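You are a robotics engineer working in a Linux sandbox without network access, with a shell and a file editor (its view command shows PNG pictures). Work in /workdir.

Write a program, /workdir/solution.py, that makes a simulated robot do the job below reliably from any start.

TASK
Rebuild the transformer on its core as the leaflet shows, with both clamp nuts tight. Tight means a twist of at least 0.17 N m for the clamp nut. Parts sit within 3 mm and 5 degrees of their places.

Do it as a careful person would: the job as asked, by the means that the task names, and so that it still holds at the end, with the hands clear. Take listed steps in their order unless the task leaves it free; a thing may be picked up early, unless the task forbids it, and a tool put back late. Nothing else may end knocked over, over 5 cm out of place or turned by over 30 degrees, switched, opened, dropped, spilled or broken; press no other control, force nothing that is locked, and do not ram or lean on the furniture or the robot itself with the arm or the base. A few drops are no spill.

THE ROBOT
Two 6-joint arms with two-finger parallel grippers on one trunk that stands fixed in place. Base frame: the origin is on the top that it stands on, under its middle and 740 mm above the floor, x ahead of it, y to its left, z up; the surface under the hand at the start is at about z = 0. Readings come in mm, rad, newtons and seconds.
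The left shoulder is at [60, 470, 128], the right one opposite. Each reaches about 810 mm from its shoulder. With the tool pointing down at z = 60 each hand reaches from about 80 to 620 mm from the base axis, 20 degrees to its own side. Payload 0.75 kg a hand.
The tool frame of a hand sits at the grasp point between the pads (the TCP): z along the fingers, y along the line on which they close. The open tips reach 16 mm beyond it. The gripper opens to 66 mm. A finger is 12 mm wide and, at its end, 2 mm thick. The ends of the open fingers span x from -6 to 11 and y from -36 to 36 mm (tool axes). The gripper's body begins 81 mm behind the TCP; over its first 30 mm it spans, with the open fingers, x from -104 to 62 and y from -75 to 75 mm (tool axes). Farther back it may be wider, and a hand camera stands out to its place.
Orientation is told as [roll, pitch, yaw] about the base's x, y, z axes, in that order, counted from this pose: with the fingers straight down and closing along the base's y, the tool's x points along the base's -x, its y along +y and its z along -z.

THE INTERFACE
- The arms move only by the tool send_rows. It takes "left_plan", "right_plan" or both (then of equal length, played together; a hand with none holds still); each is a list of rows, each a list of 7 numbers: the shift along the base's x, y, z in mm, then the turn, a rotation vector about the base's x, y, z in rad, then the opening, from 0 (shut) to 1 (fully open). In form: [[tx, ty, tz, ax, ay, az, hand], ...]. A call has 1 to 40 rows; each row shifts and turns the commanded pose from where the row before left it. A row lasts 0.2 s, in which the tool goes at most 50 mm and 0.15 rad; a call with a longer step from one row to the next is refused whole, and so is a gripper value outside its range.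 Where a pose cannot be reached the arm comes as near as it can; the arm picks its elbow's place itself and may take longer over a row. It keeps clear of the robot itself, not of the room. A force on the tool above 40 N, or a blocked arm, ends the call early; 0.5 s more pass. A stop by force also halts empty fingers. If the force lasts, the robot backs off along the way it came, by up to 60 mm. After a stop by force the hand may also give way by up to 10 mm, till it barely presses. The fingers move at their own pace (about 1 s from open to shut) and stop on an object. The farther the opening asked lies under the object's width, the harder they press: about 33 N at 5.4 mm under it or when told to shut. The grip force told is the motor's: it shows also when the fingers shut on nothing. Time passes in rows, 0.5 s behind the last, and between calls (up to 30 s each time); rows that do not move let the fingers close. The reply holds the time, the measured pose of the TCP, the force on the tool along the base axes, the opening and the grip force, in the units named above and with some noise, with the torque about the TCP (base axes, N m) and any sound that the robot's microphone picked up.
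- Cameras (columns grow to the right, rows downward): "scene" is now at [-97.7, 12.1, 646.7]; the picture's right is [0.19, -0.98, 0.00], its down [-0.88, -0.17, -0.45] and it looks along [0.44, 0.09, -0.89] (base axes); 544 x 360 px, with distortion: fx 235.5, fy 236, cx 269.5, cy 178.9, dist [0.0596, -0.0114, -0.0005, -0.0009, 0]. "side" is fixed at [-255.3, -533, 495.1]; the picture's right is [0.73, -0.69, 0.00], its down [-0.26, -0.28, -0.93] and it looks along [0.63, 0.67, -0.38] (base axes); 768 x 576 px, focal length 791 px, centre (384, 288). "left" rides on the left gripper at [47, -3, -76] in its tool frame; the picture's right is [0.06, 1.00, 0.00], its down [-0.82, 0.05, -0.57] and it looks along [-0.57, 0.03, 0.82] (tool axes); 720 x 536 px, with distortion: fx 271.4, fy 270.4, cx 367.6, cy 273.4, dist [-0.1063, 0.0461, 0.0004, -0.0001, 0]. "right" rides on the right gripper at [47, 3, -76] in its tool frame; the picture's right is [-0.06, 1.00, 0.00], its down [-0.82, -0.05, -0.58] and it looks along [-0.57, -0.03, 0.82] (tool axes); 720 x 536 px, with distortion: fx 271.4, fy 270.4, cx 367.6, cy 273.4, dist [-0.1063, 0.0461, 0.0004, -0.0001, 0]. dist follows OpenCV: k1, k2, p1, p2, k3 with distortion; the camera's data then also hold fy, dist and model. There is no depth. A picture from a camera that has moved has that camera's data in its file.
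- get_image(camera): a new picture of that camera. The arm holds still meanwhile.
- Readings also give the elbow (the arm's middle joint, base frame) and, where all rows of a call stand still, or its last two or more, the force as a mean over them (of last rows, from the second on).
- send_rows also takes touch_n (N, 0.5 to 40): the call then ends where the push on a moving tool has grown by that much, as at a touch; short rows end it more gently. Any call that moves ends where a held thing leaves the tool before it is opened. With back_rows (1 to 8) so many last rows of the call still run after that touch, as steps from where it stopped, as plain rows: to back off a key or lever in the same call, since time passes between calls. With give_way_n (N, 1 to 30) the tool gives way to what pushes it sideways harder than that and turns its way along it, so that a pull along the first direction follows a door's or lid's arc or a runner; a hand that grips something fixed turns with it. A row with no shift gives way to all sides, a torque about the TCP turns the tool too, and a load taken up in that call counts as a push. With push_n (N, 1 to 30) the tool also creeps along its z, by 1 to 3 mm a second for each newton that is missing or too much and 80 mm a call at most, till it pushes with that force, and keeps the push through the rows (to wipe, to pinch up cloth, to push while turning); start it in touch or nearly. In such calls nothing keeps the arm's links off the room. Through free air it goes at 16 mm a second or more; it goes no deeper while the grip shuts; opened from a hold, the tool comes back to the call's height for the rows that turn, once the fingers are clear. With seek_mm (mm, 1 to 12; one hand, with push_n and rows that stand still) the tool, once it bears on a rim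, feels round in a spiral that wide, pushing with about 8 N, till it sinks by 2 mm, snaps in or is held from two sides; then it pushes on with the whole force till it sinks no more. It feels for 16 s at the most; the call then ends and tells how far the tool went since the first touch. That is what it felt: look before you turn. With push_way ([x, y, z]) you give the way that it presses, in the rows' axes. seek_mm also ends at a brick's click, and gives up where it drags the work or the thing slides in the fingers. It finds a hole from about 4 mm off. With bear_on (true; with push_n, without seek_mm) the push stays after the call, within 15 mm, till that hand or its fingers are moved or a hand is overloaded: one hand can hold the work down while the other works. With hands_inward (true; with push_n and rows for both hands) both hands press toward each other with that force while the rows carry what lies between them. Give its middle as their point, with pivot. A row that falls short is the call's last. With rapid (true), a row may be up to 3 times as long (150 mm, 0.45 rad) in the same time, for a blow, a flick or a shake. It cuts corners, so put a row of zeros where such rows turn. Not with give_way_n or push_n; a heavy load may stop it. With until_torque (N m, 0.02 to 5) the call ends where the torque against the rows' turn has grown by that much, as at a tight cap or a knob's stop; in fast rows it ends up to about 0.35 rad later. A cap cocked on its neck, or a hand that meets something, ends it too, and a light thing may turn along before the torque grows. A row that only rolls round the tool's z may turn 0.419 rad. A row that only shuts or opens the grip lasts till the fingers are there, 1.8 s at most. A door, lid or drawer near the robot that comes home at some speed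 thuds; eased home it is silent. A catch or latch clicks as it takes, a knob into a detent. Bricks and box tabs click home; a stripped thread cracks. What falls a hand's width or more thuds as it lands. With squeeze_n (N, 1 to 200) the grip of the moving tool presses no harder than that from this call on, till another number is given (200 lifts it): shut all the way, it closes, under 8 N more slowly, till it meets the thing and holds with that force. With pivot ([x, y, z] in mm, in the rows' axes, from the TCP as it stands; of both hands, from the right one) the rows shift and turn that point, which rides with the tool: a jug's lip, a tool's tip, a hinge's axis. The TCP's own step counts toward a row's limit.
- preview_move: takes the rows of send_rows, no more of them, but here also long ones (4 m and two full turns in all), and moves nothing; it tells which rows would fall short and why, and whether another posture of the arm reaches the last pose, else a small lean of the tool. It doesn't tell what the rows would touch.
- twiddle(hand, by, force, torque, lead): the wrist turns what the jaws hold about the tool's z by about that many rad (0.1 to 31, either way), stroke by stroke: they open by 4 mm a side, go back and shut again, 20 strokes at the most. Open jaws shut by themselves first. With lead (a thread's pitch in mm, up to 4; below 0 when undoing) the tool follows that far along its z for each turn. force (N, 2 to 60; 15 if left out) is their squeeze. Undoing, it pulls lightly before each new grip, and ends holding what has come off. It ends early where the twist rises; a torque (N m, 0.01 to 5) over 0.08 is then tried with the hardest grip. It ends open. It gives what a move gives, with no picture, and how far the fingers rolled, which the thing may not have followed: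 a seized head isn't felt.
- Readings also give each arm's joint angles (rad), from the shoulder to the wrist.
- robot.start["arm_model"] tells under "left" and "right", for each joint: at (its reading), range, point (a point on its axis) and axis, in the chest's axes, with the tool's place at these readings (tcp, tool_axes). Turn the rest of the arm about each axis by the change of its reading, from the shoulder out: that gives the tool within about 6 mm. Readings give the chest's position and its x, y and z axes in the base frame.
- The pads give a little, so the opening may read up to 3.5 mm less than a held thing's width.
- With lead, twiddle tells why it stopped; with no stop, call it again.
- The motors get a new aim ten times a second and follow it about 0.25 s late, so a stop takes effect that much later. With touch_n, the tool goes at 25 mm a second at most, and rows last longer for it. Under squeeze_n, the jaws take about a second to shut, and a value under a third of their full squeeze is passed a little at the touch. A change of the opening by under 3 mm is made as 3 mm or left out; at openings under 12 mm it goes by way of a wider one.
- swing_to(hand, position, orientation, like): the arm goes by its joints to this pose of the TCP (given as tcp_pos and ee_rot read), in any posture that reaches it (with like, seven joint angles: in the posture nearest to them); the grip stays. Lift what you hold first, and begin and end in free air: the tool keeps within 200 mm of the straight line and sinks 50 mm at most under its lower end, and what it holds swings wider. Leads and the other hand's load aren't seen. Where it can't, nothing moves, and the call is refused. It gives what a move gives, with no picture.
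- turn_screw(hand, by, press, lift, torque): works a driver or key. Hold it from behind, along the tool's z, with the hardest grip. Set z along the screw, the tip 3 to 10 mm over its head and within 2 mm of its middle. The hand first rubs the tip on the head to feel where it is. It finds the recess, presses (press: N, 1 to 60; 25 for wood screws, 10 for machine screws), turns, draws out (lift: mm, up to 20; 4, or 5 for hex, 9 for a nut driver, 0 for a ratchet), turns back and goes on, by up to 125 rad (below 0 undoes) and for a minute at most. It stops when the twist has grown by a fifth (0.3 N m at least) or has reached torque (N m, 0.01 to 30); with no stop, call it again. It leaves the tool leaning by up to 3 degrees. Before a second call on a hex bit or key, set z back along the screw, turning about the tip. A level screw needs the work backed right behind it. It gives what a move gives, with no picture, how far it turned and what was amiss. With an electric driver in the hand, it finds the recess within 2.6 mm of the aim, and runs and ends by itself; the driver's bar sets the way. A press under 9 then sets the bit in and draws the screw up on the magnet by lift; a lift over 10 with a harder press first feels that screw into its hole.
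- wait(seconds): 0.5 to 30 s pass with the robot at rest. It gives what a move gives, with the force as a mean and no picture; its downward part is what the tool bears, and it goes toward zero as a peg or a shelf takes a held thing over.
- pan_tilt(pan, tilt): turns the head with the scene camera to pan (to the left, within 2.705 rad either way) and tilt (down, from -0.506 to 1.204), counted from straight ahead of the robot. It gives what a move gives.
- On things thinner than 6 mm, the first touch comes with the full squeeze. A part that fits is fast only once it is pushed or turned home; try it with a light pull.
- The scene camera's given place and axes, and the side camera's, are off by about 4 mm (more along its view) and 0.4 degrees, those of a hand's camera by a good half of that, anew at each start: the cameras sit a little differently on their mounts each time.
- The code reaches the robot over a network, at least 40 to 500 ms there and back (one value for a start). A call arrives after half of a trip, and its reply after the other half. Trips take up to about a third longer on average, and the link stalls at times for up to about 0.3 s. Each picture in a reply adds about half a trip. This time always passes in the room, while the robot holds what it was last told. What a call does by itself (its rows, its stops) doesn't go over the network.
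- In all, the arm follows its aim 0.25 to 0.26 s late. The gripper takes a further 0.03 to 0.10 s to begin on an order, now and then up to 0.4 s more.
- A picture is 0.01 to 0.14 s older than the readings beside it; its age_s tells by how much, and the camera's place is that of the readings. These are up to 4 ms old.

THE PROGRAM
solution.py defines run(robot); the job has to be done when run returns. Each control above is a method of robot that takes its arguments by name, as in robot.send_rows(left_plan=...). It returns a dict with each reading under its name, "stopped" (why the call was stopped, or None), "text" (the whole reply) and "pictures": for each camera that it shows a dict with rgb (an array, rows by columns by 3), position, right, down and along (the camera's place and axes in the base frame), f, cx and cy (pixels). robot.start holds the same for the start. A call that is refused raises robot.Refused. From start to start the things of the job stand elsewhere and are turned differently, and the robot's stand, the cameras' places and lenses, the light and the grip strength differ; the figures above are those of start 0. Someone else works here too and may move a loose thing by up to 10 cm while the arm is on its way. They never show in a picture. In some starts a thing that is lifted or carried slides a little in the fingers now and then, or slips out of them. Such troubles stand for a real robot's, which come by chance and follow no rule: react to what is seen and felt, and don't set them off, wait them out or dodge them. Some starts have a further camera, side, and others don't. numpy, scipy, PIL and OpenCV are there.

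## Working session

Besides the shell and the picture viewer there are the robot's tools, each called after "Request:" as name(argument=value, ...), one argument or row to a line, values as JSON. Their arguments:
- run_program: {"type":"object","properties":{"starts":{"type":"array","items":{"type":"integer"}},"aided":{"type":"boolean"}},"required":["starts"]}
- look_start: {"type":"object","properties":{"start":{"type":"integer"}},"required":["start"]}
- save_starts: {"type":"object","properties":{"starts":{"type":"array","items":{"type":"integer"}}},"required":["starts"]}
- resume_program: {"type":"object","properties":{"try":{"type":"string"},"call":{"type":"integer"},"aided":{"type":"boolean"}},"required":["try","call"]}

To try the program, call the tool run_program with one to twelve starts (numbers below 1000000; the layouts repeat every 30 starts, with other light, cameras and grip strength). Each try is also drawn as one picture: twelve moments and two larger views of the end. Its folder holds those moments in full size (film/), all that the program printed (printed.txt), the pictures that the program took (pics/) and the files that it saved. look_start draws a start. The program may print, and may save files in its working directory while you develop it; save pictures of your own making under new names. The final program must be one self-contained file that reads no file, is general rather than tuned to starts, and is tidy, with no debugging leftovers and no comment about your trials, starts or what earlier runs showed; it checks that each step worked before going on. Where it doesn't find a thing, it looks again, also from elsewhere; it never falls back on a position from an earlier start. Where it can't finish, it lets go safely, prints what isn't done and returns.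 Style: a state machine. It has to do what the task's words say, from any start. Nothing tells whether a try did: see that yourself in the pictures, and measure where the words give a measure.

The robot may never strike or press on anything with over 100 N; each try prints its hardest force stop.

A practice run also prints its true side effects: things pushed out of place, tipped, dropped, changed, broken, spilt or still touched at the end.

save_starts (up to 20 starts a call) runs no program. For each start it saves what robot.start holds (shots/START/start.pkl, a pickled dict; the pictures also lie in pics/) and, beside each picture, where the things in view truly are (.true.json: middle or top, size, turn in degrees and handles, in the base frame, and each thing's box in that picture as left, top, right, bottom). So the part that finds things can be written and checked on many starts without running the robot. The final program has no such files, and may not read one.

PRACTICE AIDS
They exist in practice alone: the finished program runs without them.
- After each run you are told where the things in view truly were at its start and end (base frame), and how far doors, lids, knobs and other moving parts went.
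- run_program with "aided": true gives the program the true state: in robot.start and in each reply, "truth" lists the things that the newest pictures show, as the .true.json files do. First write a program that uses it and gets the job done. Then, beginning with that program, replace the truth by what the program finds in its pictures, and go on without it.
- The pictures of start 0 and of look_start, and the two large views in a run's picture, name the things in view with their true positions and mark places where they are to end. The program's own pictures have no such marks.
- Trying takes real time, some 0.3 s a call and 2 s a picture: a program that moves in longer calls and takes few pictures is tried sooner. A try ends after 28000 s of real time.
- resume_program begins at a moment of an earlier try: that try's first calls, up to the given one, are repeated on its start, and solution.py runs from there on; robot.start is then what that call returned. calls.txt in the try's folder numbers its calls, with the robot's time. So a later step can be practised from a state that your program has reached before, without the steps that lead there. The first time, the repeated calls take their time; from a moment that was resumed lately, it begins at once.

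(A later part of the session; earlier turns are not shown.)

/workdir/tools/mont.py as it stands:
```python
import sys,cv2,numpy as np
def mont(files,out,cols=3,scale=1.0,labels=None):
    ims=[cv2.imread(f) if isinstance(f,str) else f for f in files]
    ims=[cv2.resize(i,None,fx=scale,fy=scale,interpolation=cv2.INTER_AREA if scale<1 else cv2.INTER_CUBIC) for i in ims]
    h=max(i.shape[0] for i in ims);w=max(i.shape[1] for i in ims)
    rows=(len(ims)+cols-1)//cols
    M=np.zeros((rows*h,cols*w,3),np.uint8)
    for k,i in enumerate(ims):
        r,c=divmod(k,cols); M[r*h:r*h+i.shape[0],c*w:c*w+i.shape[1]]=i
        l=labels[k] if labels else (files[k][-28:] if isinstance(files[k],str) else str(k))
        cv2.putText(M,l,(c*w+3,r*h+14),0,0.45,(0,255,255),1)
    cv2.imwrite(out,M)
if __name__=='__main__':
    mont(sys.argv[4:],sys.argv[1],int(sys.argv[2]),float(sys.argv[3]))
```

```bash
cd /workdir; ls runs/003_start0 runs/003_start0/*/; cat runs/003_start0/calls.txt; grep -v -E "^left_|^chest|^head|^keys" runs/003_start0/printed.txt | cut -c1-600| head -150
```

```text
runs/003_start0:
calls.txt
film
film.png
pics
printed.txt
solution.py

runs/003_start0/film/:
00_0s.png
01_6s.png
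02_6s.png
03_11s.png
04_11s.png
05_18s.png
06_18s.png
07_24s.png
08_24s.png
09_25s.png
10_25s.png
11_25s.png

runs/003_start0/pics/:
000_left.json
000_left.png
000_right.json
000_right.png
000_scene.json
000_scene.png
000_side.json
000_side.png
003_right.json
003_right.png
006_right.json
006_right.png
008_right.json
008_right.png
010_right.json
010_right.png
013_right.json
013_right.png
015_right.json
015_right.png
017_right.json
017_right.png
020_right.json
020_right.png
022_right.json
022_right.png
024_side.json
024_side.png
027_scene.json
027_scene.png
1 2.2 s send_rows
2 4.0 s send_rows
3 4.4 s get_image
4 6.0 s send_rows
5 6.4 s get_image
6 7.7 s send_rows
7 8.0 s get_image
8 9.3 s send_rows
9 9.6 s get_image
10 11.3 s send_rows
11 11.7 s get_image
12 13.3 s send_rows
13 13.7 s get_image
14 15.3 s send_rows
15 15.7 s get_image
16 17.9 s send_rows
17 18.3 s get_image
18 19.7 s send_rows
19 20.1 s get_image
20 22.1 s wait
21 22.5 s get_image
22 24.2 s pan_tilt
23 24.5 s get_image
/workdir/runs/003_start0 solution.py True ['Refused', '__class__', '__copy__', '__deepcopy__', '__delattr__', '__dict__', '__dir__', '__doc__', '__eq__', '__firstlineno__', '__format__', '__ge__', '__getattr__', '__getattribute__', '__getstate__', '__gt__', '__hash__', '__init__', '__init_subclass__', '__le__', '__lt__', '__module__', '__ne__', '__new__', '__reduce__', '__reduce_ex__', '__repr__', '__setattr__', '__sizeof__', '__static_attributes__', '__str__', '__subclasshook__', '__weakref__', '_answer', '_n', 'start']
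--- go left [300. 330. 250.] [0, 0, 0]
t: 2.2
right_tcp_pos: [313.3, -162.9, 230.6]
right_ee_rot: [-0.014, 0.007, 0.004]
right_force: [0.5, 0.6, 0.3]
right_wrist_torque: [0.03, 0.04, 0.06]
right_opening: 66.0
right_finger_force: 0.1
right_joint angles: [0.883, 0.141, 0.0, 1.384, -0.003, 1.63, 0.88]
right_elbow: [123.9, -392.1, 417.0]
left joints allow a turn about the tool's z of: [3.491, -2.443]
--- go right [430. -60. 260.] [0, -0.5, 0]
t: 4.0
right_tcp_pos: [428.4, -62.4, 255.7]
right_ee_rot: [-0.011, -0.487, 0.009]
right_force: [-6.8, -10.8, -4.9]
right_wrist_torque: [-0.12, 0.2, -0.07]
right_opening: 66.0
right_finger_force: 0.0
right_joint angles: [0.979, 0.525, 0.0, 0.792, -0.403, 1.543, 0.927]
right_elbow: [172.9, -302.1, 357.9]
right joints allow a turn about the tool's z of: [2.094, -3.84]
--- img
taken
--- go right [520. -60. 230.] [0, -0.5, 0]
t: 6.0
right_tcp_pos: [503.1, -61.8, 232.7]
right_ee_rot: [0.0, -0.499, 0.005]
right_force: [-6.5, -8.6, -3.7]
right_wrist_torque: [0.13, -0.25, 0.02]
right_opening: 66.0
right_finger_force: 0.1
right_joint angles: [0.866, 0.831, 0.0, 0.321, -0.372, 1.644, 0.768]
right_elbow: [230.1, -270.9, 285.8]
right hand out of reach, approached as far as the arm can: row 3 (row 3: the arm is stretched; short by 19.0 mm and 0.0 rad)
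right joints allow a turn about the tool's z of: [2.269, -3.84]
--- go right [520.  40. 230.] [0, -0.5, 0]
t: 7.7
right_tcp_pos: [502.4, -59.1, 232.1]
right_ee_rot: [0.002, -0.499, 0.004]
right_force: [-4.8, -5.3, -1.5]
right_wrist_torque: [0.16, -0.19, 0.06]
right_opening: 66.0
right_finger_force: 0.1
right_joint angles: [0.869, 0.857, 0.0, 0.272, -0.372, 1.665, 0.763]
right_elbow: [232.2, -267.1, 279.1]
right hand out of reach, approached as far as the arm can: row 1 (row 1: the arm is stretched; short by 31.0 mm and 0.0 rad)
right joints allow a turn about the tool's z of: [2.269, -3.84]
--- go right [520. 140. 230.] [0, -0.5, 0]
t: 9.3
right_tcp_pos: [501.7, -58.1, 232.4]
right_ee_rot: [0.003, -0.497, 0.004]
right_force: [-3.0, -3.4, -1.2]
right_wrist_torque: [0.19, -0.15, 0.09]
right_opening: 66.0
right_finger_force: 0.0
right_joint angles: [0.871, 0.873, 0.0, 0.241, -0.372, 1.679, 0.757]
right_elbow: [233.0, -265.2, 275.0]
right hand out of reach, approached as far as the arm can: row 1 (row 1: the arm is stretched; short by 32.0 mm and 0.0 rad)
right joints allow a turn about the tool's z of: [2.269, -3.84]
--- go right [520. 140. 150.] [0, -0.5, 0]
t: 11.3
right_tcp_pos: [500.7, -58.9, 137.3]
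right_ee_rot: [-0.021, -0.478, 0.016]
right_force: [12.0, 15.1, 1.6]
right_wrist_torque: [-0.08, 0.15, -0.07]
right_opening: 66.0
right_finger_force: 0.1
right_joint angles: [0.871, 0.712, 0.0, 0.866, -0.386, 1.276, 0.918]
right_elbow: [215.0, -286.0, 315.9]
right joints allow a turn about the tool's z of: [2.094, -3.84]
--- go right [520.  40. 150.] [0, -0.5, 0]
t: 13.3
right_tcp_pos: [500.6, -158.2, 144.5]
right_ee_rot: [-0.01, -0.485, 0.007]
right_force: [8.3, 8.0, 1.2]
right_wrist_torque: [-0.2, 0.08, -0.06]
right_opening: 66.0
right_finger_force: 0.2
right_joint angles: [0.733, 0.408, 0.0, 1.36, -0.377, 1.038, 0.866]
right_elbow: [188.9, -354.2, 380.0]
right joints allow a turn about the tool's z of: [2.094, -3.84]
--- go right [520. -60. 150.] [0, -0.5, 0]
t: 15.3
right_tcp_pos: [502.1, -257.6, 147.6]
right_ee_rot: [-0.003, -0.483, 0.004]
right_force: [8.3, 5.7, 0.7]
right_wrist_torque: [-0.17, 0.14, -0.08]
right_opening: 66.0
right_finger_force: 0.0
right_joint angles: [0.546, 0.209, 0.0, 1.646, -0.318, 0.888, 0.695]
right_elbow: [163.1, -407.0, 409.0]
right joints allow a turn about the tool's z of: [2.269, -3.665]
--- go right [330.   0. 150.] [0, 0, 0]
t: 17.9
right_tcp_pos: [313.1, -196.1, 154.7]
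right_ee_rot: [0.003, -0.005, 0.004]
right_force: [5.7, 6.2, 0.2]
right_wrist_torque: [0.15, -0.21, 0.06]
right_opening: 66.0
right_finger_force: 0.0
right_joint angles: [0.826, 0.068, 0.0, 1.735, 0.0, 1.333, 0.822]
right_elbow: [114.0, -411.0, 423.0]
right joints allow a turn about the tool's z of: [2.094, -3.84]
--- go right [330.   0. 100.] [0, 0, 0]
t: 19.7
right_tcp_pos: [310.3, -198.6, 111.2]
right_ee_rot: [0.014, -0.01, 0.0]
right_force: [0.2, 0.4, 2.7]
right_wrist_torque: [-0.18, 0.12, 0.05]
right_opening: 66.0
right_finger_force: 0.0
right_joint angles: [0.824, 0.093, 0.0, 1.855, 0.002, 1.176, 0.822]
right_elbow: [119.1, -406.2, 421.0]
right joints allow a turn about the tool's z of: [2.094, -3.84]
--- wait
t: 22.1
right_tcp_pos: [310.2, -198.7, 110.5]
right_ee_rot: [0.014, -0.01, 0.0]
right_force: [0.9, 0.6, 2.9]
right_mean force: [0.82, 0.66, 3.49]
right_wrist_torque: [-0.2, 0.07, 0.01]
right_opening: 66.0
right_finger_force: 0.0
right_joint angles: [0.824, 0.093, 0.0, 1.859, 0.002, 1.175, 0.822]
right_elbow: [119.1, -406.2, 421.0]
--- pt
t: 24.2
right_tcp_pos: [310.0, -198.8, 110.1]
right_ee_rot: [0.014, -0.01, 0.0]
right_force: [-0.1, 0.2, 2.7]
right_wrist_torque: [-0.15, 0.1, 0.04]
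right_opening: 66.0
right_finger_force: 0.1
right_joint angles: [0.824, 0.093, 0.0, 1.859, 0.002, 1.175, 0.822]
right_elbow: [119.1, -406.2, 421.0]
```

View /workdir/runs/003_start0/film.png

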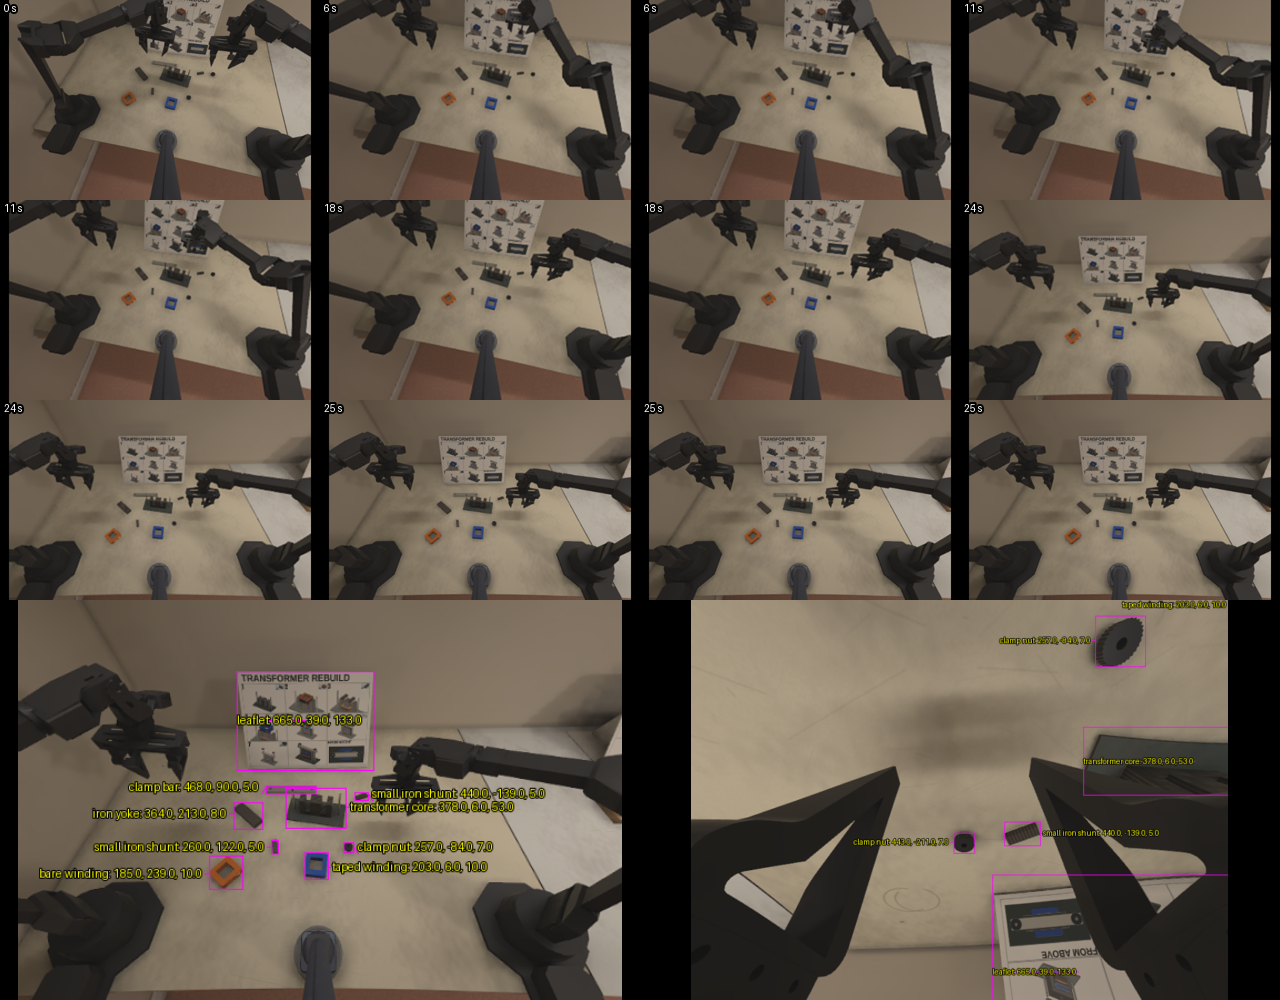

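```bash
cd /workdir; python3 - <<'E'
import cv2,sys
sys.path.insert(0,'tools')
from mont import mont
ims=[cv2.rotate(cv2.imread(f'runs/003_start0/pics/{n}_right.png'),cv2.ROTATE_180) for n in('003','006','013','015')]
mont(ims,'view/m1.png',2,1.3)
E
```

```text
(no output)
```

View /workdir/view/m1.png

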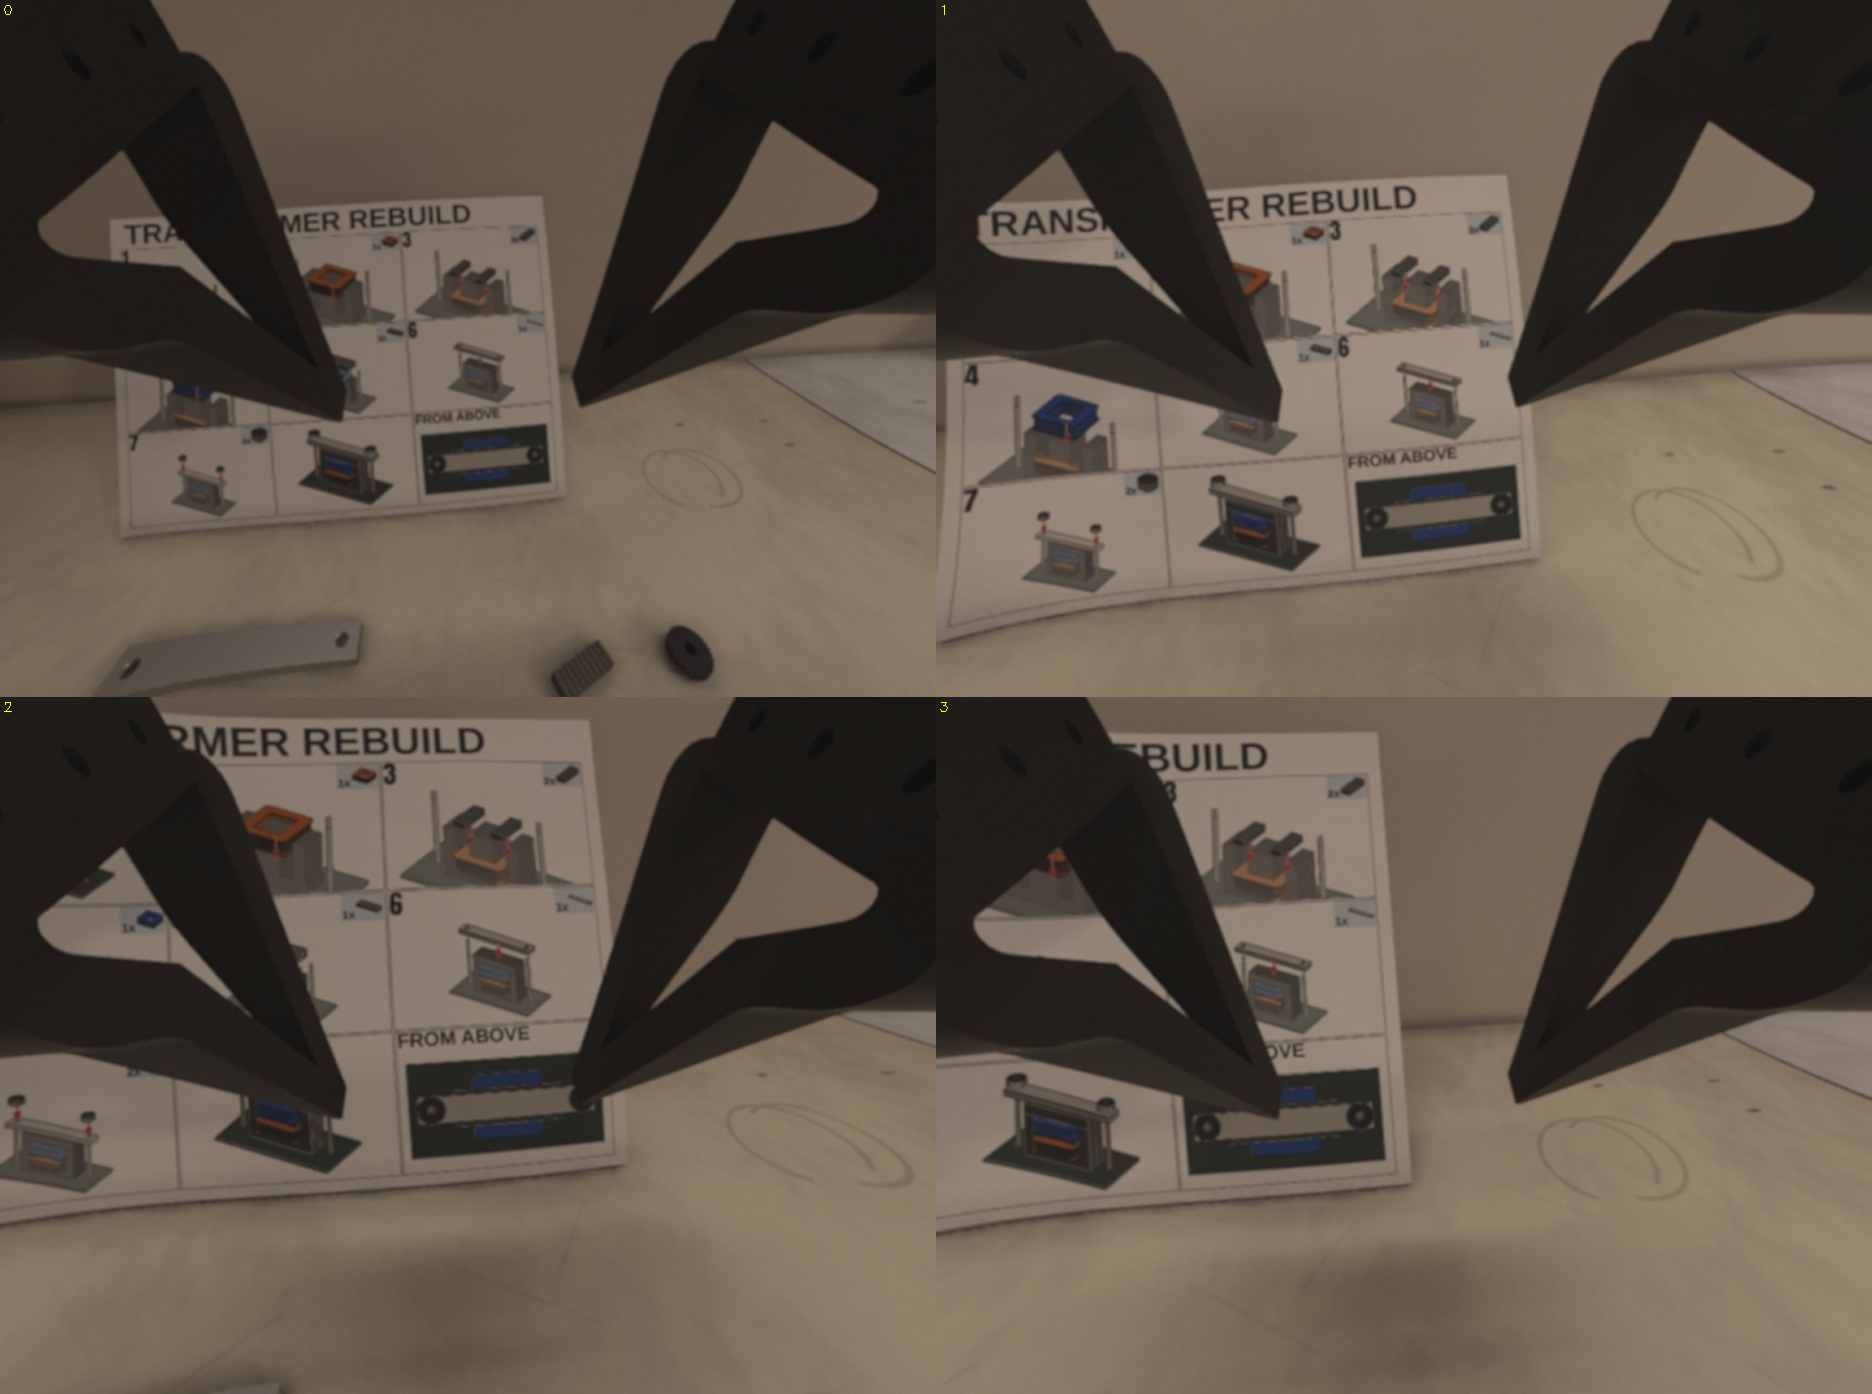

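```bash
cd /workdir; cat > tools/common.py <<'E'
import json,pickle,glob,numpy as np,cv2
def load(s): return pickle.load(open(f'/workdir/shots/{s}/start.pkl','rb'))
def truth(s):
    T={}
    for f in glob.glob(f'/workdir/shots/{s}/pics/*.true.json'):
        for t in json.load(open(f))['things']:
            T[(t['name'],tuple(t['centre']))]=t
    return [t for k,t in sorted(T.items())]
def loadpic(stem):
    p=json.load(open(stem+'.json')); p['rgb']=cv2.imread(stem+'.png')[:,:,::-1].copy()
    for k in('position','right','down','along','dist'):
        if k in p: p[k]=np.array(p[k],float)
    return p
def proj(p,X):
    X=np.asarray(X,float)-p['position']; x=X@p['right'];y=X@p['down'];z=X@p['along']
    x=x/z;y=y/z
    if 'dist' in p:
        k1,k2,p1,p2,k3=p['dist'];r2=x*x+y*y;g=1+k1*r2+k2*r2*r2+k3*r2**3
        x,y=x*g+2*p1*x*y+p2*(r2+2*x*x),y*g+p1*(r2+2*y*y)+2*p2*x*y
    return np.stack([p['f']*x+p['cx'],p.get('fy',p['f'])*y+p['cy']],-1)
E
python3 - <<'E'
import sys; sys.path.insert(0,'tools')
from common import *
from mont import mont
ims=[]
for s in range(30):
    d=load(s);L=[t for t in truth(s) if t['name']=='leaflet'][0]
    a=np.radians(L['yaw']);ex=np.array([np.cos(a),np.sin(a),0]);ey=np.array([-np.sin(a),np.cos(a),0]);c=np.array(L['centre'][:2]+[0])
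    u,v=np.meshgrid(np.linspace(-220,220,300),np.linspace(1.03,-0.03,210))
    X=c+u[...,None]*ex+(-96+v[...,None]*135)*ey+v[...,None]*265*np.array([0,0,1])
    best=None
    for cam in('side','scene'):
        p=d['pictures'][cam];uv=proj(p,X).astype(np.float32)
        im=cv2.remap(p['rgb'][:,:,::-1],uv[...,0],uv[...,1],cv2.INTER_CUBIC)
        sc=(im.mean(2)>70).mean()+(0.15 if cam=='side' else 0)
        if best is None or sc>best[0]: best=(sc,im)
    ims.append(best[1])
mont(ims,'view/m1.png',6,1)
SL=np.array([60,470]);SR=np.array([60,-470])
for s in range(30):
    o=[]
    for t in truth(s):
        c=np.array(t['centre'][:2])
        if t['name']=='leaflet':continue
        f=lambda c:f"{np.linalg.norm(c-SL):.0f}/{np.linalg.norm(c-SR):.0f}"
        nm=t['name'].split()[-1] if 'wind' not in t['name'] else t['name'].split()[0]
        o.append(nm+' '+f(c))
        if 'core' in t['name']:
            a=np.radians(t['yaw']);e=np.array([np.cos(a),np.sin(a)])*68
            o.append('studs '+f(c+e)+' '+f(c-e))
    print(s,' | '.join(o))
E
```

```text
0 bare 263/720 | bar 558/693 | nut 588/433 | nut 781/462 | yoke 398/748 | shunt 401/625 | shunt 718/504 | taped 486/497 | core 563/572 | studs 614/511 515/635
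1 bare 444/829 | bar 618/649 | nut 598/449 | nut 598/562 | yoke 463/661 | shunt 716/467 | shunt 766/529 | taped 646/358 | core 361/644 | studs 417/576 310/711
2 bare 304/775 | bar 584/657 | nut 604/400 | nut 387/722 | yoke 403/825 | shunt 781/328 | shunt 805/531 | taped 681/410 | core 527/527 | studs 580/539 479/525
3 bare 437/712 | bar 591/623 | nut 463/495 | nut 404/596 | yoke 653/676 | shunt 749/295 | shunt 712/560 | taped 701/460 | core 508/549 | studs 482/520 541/584
4 bare 357/759 | bar 521/617 | nut 753/421 | nut 434/758 | yoke 463/491 | shunt 557/383 | shunt 595/466 | taped 668/350 | core 292/657 | studs 256/684 338/636
5 bare 436/780 | bar 534/817 | nut 439/556 | nut 797/425 | yoke 331/739 | shunt 615/430 | shunt 828/342 | taped 590/394 | core 563/587 | studs 517/649 613/527
6 bare 314/629 | bar 749/353 | nut 586/354 | nut 457/628 | yoke 537/458 | shunt 499/447 | shunt 728/256 | taped 600/496 | core 226/790 | studs 292/740 161/843
7 bare 375/756 | bar 521/443 | nut 668/533 | nut 645/638 | yoke 657/480 | shunt 422/617 | shunt 769/445 | taped 570/720 | core 532/616 | studs 480/674 588/560
8 bare 372/808 | bar 595/663 | nut 635/488 | nut 722/542 | yoke 341/688 | shunt 430/606 | shunt 600/466 | taped 603/391 | core 521/595 | studs 576/536 469/656
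9 bare 344/604 | bar 571/383 | nut 382/708 | nut 659/506 | yoke 546/514 | shunt 460/510 | shunt 760/508 | taped 658/428 | core 569/654 | studs 597/587 549/721
10 bare 285/725 | bar 502/444 | nut 368/575 | nut 620/374 | yoke 284/656 | shunt 691/407 | shunt 767/383 | taped 608/446 | core 451/601 | studs 450/661 463/544
11 bare 357/849 | bar 554/532 | nut 622/536 | nut 801/439 | yoke 260/707 | shunt 644/370 | shunt 464/654 | taped 689/404 | core 456/525 | studs 390/575 522/479
12 bare 442/594 | bar 407/847 | nut 565/752 | nut 710/627 | yoke 529/489 | shunt 650/427 | shunt 801/479 | taped 724/491 | core 561/620 | studs 621/573 504/671
13 bare 407/877 | bar 557/564 | nut 441/652 | nut 694/491 | yoke 603/388 | shunt 475/526 | shunt 752/355 | taped 820/436 | core 320/682 | studs 387/625 254/741
14 bare 398/741 | bar 426/521 | nut 543/444 | nut 648/400 | yoke 256/687 | shunt 418/572 | shunt 714/319 | taped 746/389 | core 523/573 | studs 590/534 456/617
15 bare 346/792 | bar 472/709 | nut 594/519 | nut 578/593 | yoke 347/627 | shunt 400/639 | shunt 764/337 | taped 680/571 | core 577/383 | studs 568/426 594/348
16 bare 453/703 | bar 447/565 | nut 612/555 | nut 773/492 | yoke 324/835 | shunt 727/419 | shunt 857/471 | taped 657/603 | core 635/362 | studs 568/419 703/310
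17 bare 359/704 | bar 497/476 | nut 443/721 | nut 591/641 | yoke 645/367 | shunt 764/351 | shunt 722/547 | taped 715/452 | core 540/587 | studs 595/528 490/648
18 bare 444/844 | bar 527/459 | nut 453/727 | nut 764/528 | yoke 427/531 | shunt 756/320 | shunt 615/443 | taped 693/472 | core 532/610 | studs 587/552 481/669
19 bare 275/784 | bar 504/700 | nut 721/323 | nut 525/512 | yoke 334/835 | shunt 778/413 | shunt 727/548 | taped 634/599 | core 405/579 | studs 433/599 386/566
20 bare 273/719 | bar 587/574 | nut 364/652 | nut 372/694 | yoke 209/732 | shunt 573/408 | shunt 537/555 | taped 638/415 | core 431/557 | studs 457/581 415/540
21 bare 431/665 | bar 574/627 | nut 497/503 | nut 545/457 | yoke 528/430 | shunt 655/336 | shunt 713/554 | taped 745/442 | core 565/522 | studs 628/469 503/577
22 bare 323/879 | bar 625/568 | nut 630/332 | nut 436/528 | yoke 283/677 | shunt 524/450 | shunt 674/426 | taped 746/321 | core 499/569 | studs 536/501 469/637
23 bare 293/811 | bar 540/649 | nut 695/360 | nut 529/826 | yoke 413/684 | shunt 794/306 | shunt 669/521 | taped 731/438 | core 527/498 | studs 460/553 594/446
24 bare 257/709 | bar 683/506 | nut 542/498 | nut 550/589 | yoke 495/480 | shunt 650/362 | shunt 857/341 | taped 660/410 | core 427/718 | studs 377/776 482/662
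25 bare 601/844 | bar 577/676 | nut 688/506 | nut 670/594 | yoke 363/744 | shunt 603/380 | shunt 571/575 | taped 765/466 | core 478/536 | studs 528/468 434/604
26 bare 461/646 | bar 561/717 | nut 643/517 | nut 429/779 | yoke 349/753 | shunt 406/603 | shunt 496/522 | taped 559/544 | core 717/357 | studs 663/419 774/297
27 bare 551/704 | bar 290/769 | nut 815/336 | nut 437/844 | yoke 442/540 | shunt 650/384 | shunt 612/634 | taped 751/538 | core 575/531 | studs 636/478 516/587
28 bare 561/697 | bar 396/603 | nut 616/479 | nut 402/766 | yoke 318/771 | shunt 629/389 | shunt 546/478 | taped 772/488 | core 505/620 | studs 566/569 446/675
29 bare 288/791 | bar 490/759 | nut 699/392 | nut 696/519 | yoke 419/703 | shunt 472/507 | shunt 570/467 | taped 770/483 | core 574/601 | studs 627/633 525/576
```

View /workdir/view/m1.png

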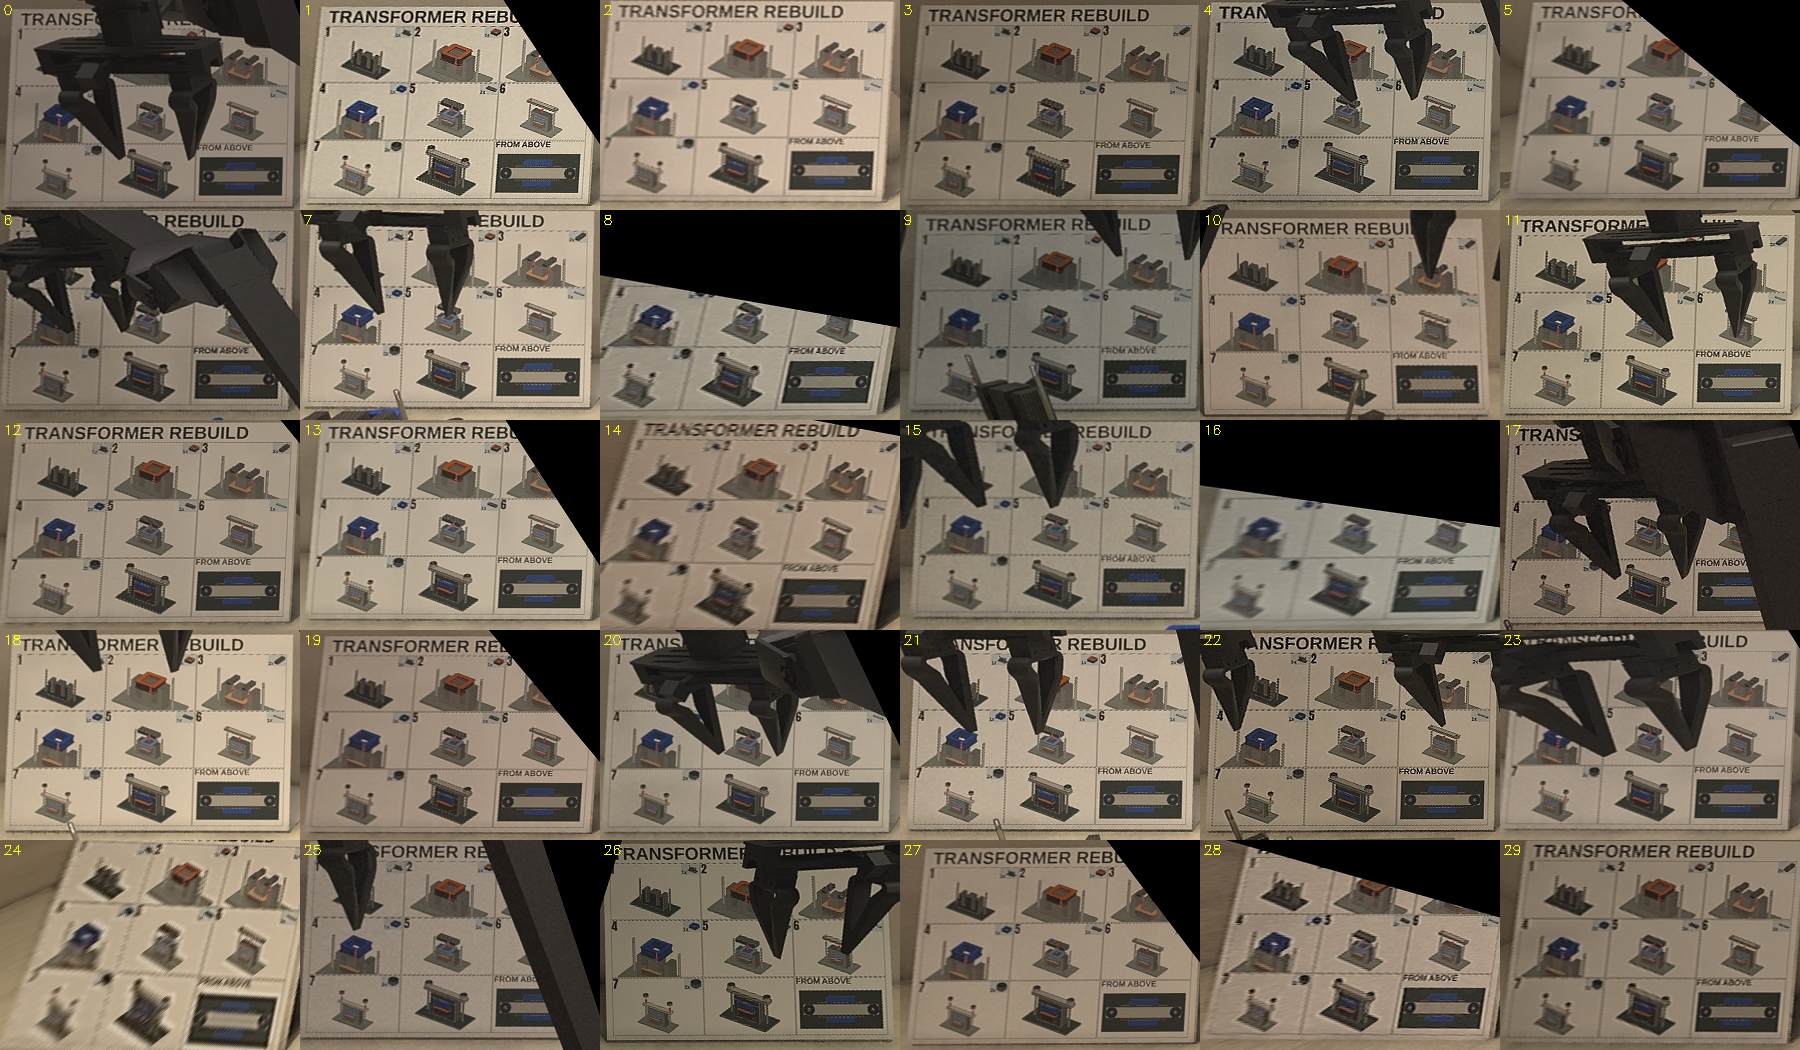

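```bash
cd /workdir; cat > tools/dev.py <<'E'
import numpy as np, pickle, os, time
from scipy.spatial.transform import Rotation as Rot
R0=np.diag([-1.,1,-1])
def rmat(rpy): return Rot.from_euler('xyz',rpy).as_matrix()@R0
class Log:
    """Wraps the robot and records every call."""
    def __init__(s,robot,name='log.pkl'):
        s.r=robot;s.start=robot.start;s.Refused=robot.Refused;s.f=open(name,'wb');s.n=0
        pickle.dump(('start',{},robot.start),s.f)
    def note(s,*a): pickle.dump(('note',a,{}),s.f);s.f.flush()
    def __getattr__(s,k):
        fn=getattr(s.r,k)
        def call(**kw):
            r=fn(**kw);s.n+=1
            pickle.dump((k,kw,r),s.f);s.f.flush();return r
        return call
def readlog(run):
    f=open(run if run.endswith('.pkl') else run+'/log.pkl','rb');o=[]
    while True:
        try:o.append(pickle.load(f))
        except EOFError:return o
def extra(r):
    return [l for l in r['text'].split('\n') if not l.startswith(('left_','right_','chest','head pan','t:')) and 'joints allow' not in l]
class Simple:
    def __init__(s,robot):
        s.r=robot;st=robot.start;s.last=st
        s.cmd={h:[np.array(st[h+'_tcp_pos']),rmat(st[h+'_ee_rot'])] for h in('left','right')}
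    def go(s,h,p,R,op=1,step=35,rest=1,**kw):
        p=np.array(p,float)
        if np.ndim(R)==1:R=rmat(R)
        d=p-s.cmd[h][0]; a=Rot.from_matrix(R@s.cmd[h][1].T).as_rotvec()
        n=int(max(1,np.ceil(np.linalg.norm(d)/step),np.ceil(np.linalg.norm(a)/0.14)))
        r=s.r.send_rows(**{h+'_plan':[[*(d/n),*(a/n),op]]*n+[[0]*6+[op]]*rest},**kw)
        s.cmd[h]=[p,R];s.last=r
        e=extra(r)
        if e or r['stopped']:print(h,p,r['stopped'],e)
        return r
class Kin:
    def __init__(s,model):
        k=[0,1,3,4,5,6]
        s.at=np.array(model['at'])[k];s.ax=np.array(model['axis'])[k];s.ax/=np.linalg.norm(s.ax,axis=1)[:,None]
        s.pt=np.array(model['point'])[k]+[0,0,128];s.p0=np.array(model['tcp'])+[0,0,128.]
        u,_,v=np.linalg.svd(np.array(model['tool_axes']).T);s.R0=u@v
    def fk(s,q,jac=False):
        R=np.eye(3);t=np.zeros(3);A=[];P=[]
        for a,p,d in zip(s.ax,s.pt,q-s.at):
            A.append(R@a);P.append(R@p+t)
            Q=Rot.from_rotvec(a*d).as_matrix();t=t+R@(p-Q@p);R=R@Q
        p=R@s.p0+t;R=R@s.R0
        if jac:
            A=np.array(A);return p,R,np.vstack([np.cross(A,p-np.array(P)).T,A.T])
        return p,R
    def ik(s,p,R,q):
        q=np.array(q,float)
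        for i in range(30):
            a,B,J=s.fk(q,True);e=np.r_[p-a,Rot.from_matrix(R@B.T).as_rotvec()]
            d=np.linalg.solve(J,e);q=q+d*min(1,0.3/max(abs(d).max(),1e-9))
            if abs(d).max()<1e-7:break
        return q
def jq(r,h): return np.array(r[h+'_joint angles'])[[0,1,3,4,5,6]]
E
cat > solution.py <<'E'
import sys; sys.path.insert(0,'/workdir/tools')
from dev import *
def run(robot):
    robot=Log(robot);S=Simple(robot);T={}
    for t in robot.start['truth']: T.setdefault(t['name'],[]).append(t)
    def snap(h,tag):
        robot.note(tag);robot.get_image(camera=h)
    S.go('right',[300,-330,250],[0,0,0])
    c=np.array(T['transformer core'][0]['centre']);c[2]=0
    y0=np.radians(-100)
    def e(a): return np.array([np.cos(a),np.sin(a),0])
    for k,(yaw,back,z,pitch) in enumerate([(0,0,160,0),(0,0,100,0),(0,60,80,0),(0,90,60,-0.3),(-0.7,0,160,0),(-0.7,60,130,-0.2),(y0,0,160,0),(y0,0,120,0),(y0,0,90,0),(y0,30,140,0),(y0,-60,140,0),(-2.4,30,150,0),(0.6,30,150,0),(1.2,0,150,0)]):
        S.go('left',[*S.cmd['left'][0][:2],170],S.cmd['left'][1])
        p=c-back*e(yaw)
        S.go('left',p+[0,0,170],[0,pitch,yaw])
        S.go('left',p+[0,0,z],[0,pitch,yaw],step=20)
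        snap('left',f'core{k}')
    S.go('left',[*S.cmd['left'][0][:2],170],S.cmd['left'][1])
    def visit(h,t,yaws,z):
        for yaw in yaws:
            p=np.array(t['centre']);p[2]=0
            S.go(h,[*S.cmd[h][0][:2],150],S.cmd[h][1])
            S.go(h,p+[0,0,150],[0,0,yaw])
            S.go(h,p+[0,0,z+40],[0,0,yaw],step=20);snap(h,t['name'])
            S.go(h,p+[0,0,z],[0,0,yaw],step=20);snap(h,t['name'])
    visit('left',T['iron yoke'][0],[np.radians(75),np.radians(20)],45)
    visit('left',T['bare winding'][0],[np.radians(-57),np.radians(-20)],50)
    S.go('left',[300,330,200],[0,0,0])
    visit('right',T['taped winding'][0],[0,np.radians(86)],50)
    visit('right',min(T['clamp nut'],key=lambda t:t['centre'][0]),[0],40)
    visit('right',min(T['small iron shunt'],key=lambda t:t['centre'][0]),[np.radians(-22),np.radians(68)],40)
    S.go('right',[430,-60,120],[0,0,0.5]);S.go('right',[440,-50,50],[0,0,0.5]);snap('right','bar')
    S.go('right',[440,-50,50],[0,0,1.5]);snap('right','bar')
    S.go('right',[400,-150,200],[0,0,0.])
    robot.get_image(camera='side')
E
```

```text
(no output)
```

Request:
run_program(
  starts=[1],
  aided=true,
)

```text
start 1: the program ran to its end; ended at 131 s after 120 calls; force stops 0; side effects: none; picture: runs/004_start1/film.png
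truly, at the start (base frame, mm): transformer core middle [229.0, 151.0, 53.0], turned -100.0 degrees; bare winding middle [452.0, 261.0, 10.0], turned -57.0 degrees; taped winding middle [228.0, -154.0, 10.0], turned 176.0 degrees; iron yoke middle [361.0, 118.0, 8.0], turned 75.0 degrees; clamp bar middle [484.0, 21.0, 5.0], turned 116.0 degrees; small iron shunt middle [491.0, -163.0, 5.0], turned 134.0 degrees; small iron shunt middle [406.0, -157.0, 5.0], turned 158.0 degrees; clamp nut middle [400.0, -22.0, 7.0], turned -3.0 degrees; clamp nut middle [287.0, -83.0, 7.0], turned -119.0 degrees; leaflet middle [671.0, 47.0, 133.0], turned -89.0 degrees
truly, at the end (base frame, mm): transformer core middle [229.0, 151.0, 53.0], turned -100.0 degrees; bare winding middle [452.0, 261.0, 10.0], turned -57.0 degrees; taped winding middle [228.0, -154.0, 10.0], turned 176.0 degrees; iron yoke middle [361.0, 118.0, 8.0], turned 75.0 degrees; clamp bar middle [484.0, 21.0, 5.0], turned 116.0 degrees; small iron shunt middle [491.0, -163.0, 5.0], turned 134.0 degrees; small iron shunt middle [406.0, -157.0, 5.0], turned 158.0 degrees; clamp nut middle [400.0, -22.0, 7.0], turned -3.0 degrees; clamp nut middle [287.0, -83.0, 7.0], turned -119.0 degrees; leaflet middle [671.0, 47.0, 133.0], turned -89.0 degrees
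```

```bash
cd /workdir; cat runs/004_start1/printed.txt | head; cat >> tools/common.py <<'E'
def gain(rgb,g=0.7):
    x=rgb.astype(np.float32);x=x/np.percentile(x,98)
    return np.ascontiguousarray((np.clip(x,0,1)**g*255).astype(np.uint8)[:,:,::-1])
def picsof(L):
    o=[];tag=None
    for k,a,r in L:
        if k=='note':tag=a[0]
        elif k=='get_image':o.append((tag,a['camera'],r['pictures'][a['camera']],r))
    return o
E
python3 - <<'E'
import sys; sys.path.insert(0,'tools')
from common import *; from dev import *; from mont import mont
L=readlog('runs/004_start1');P=picsof(L)
print([ (i,t) for i,(t,c,p,r) in enumerate(P)]); print(P[0][3].keys()); print(P[0][3]['truth'][0])
mont([gain(p['rgb']) for t,c,p,r in P[:12]],'view/m1.png',3,0.9)
mont([gain(p['rgb']) for t,c,p,r in P[14:] ][1::2],'view/m2.png',3,0.9)
E
```

```text
[(0, 'core0'), (1, 'core1'), (2, 'core2'), (3, 'core3'), (4, 'core4'), (5, 'core5'), (6, 'core6'), (7, 'core7'), (8, 'core8'), (9, 'core9'), (10, 'core10'), (11, 'core11'), (12, 'core12'), (13, 'core13'), (14, 'iron yoke'), (15, 'iron yoke'), (16, 'iron yoke'), (17, 'iron yoke'), (18, 'bare winding'), (19, 'bare winding'), (20, 'bare winding'), (21, 'bare winding'), (22, 'taped winding'), (23, 'taped winding'), (24, 'taped winding'), (25, 'taped winding'), (26, 'clamp nut'), (27, 'clamp nut'), (28, 'small iron shunt'), (29, 'small iron shunt'), (30, 'small iron shunt'), (31, 'small iron shunt'), (32, 'bar'), (33, 'bar'), (34, 'bar')]
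dict_keys(['stopped', 'text', 'taken', 'truth', 'pictures'])
{'name': 'transformer core', 'centre': [229.0, 151.0, 53.0], 'size': [176.0, 84.0, 106.0], 'yaw': -100.0, 'tilt': 0, 'foot_top_z': [0.0, 106.0]}
```

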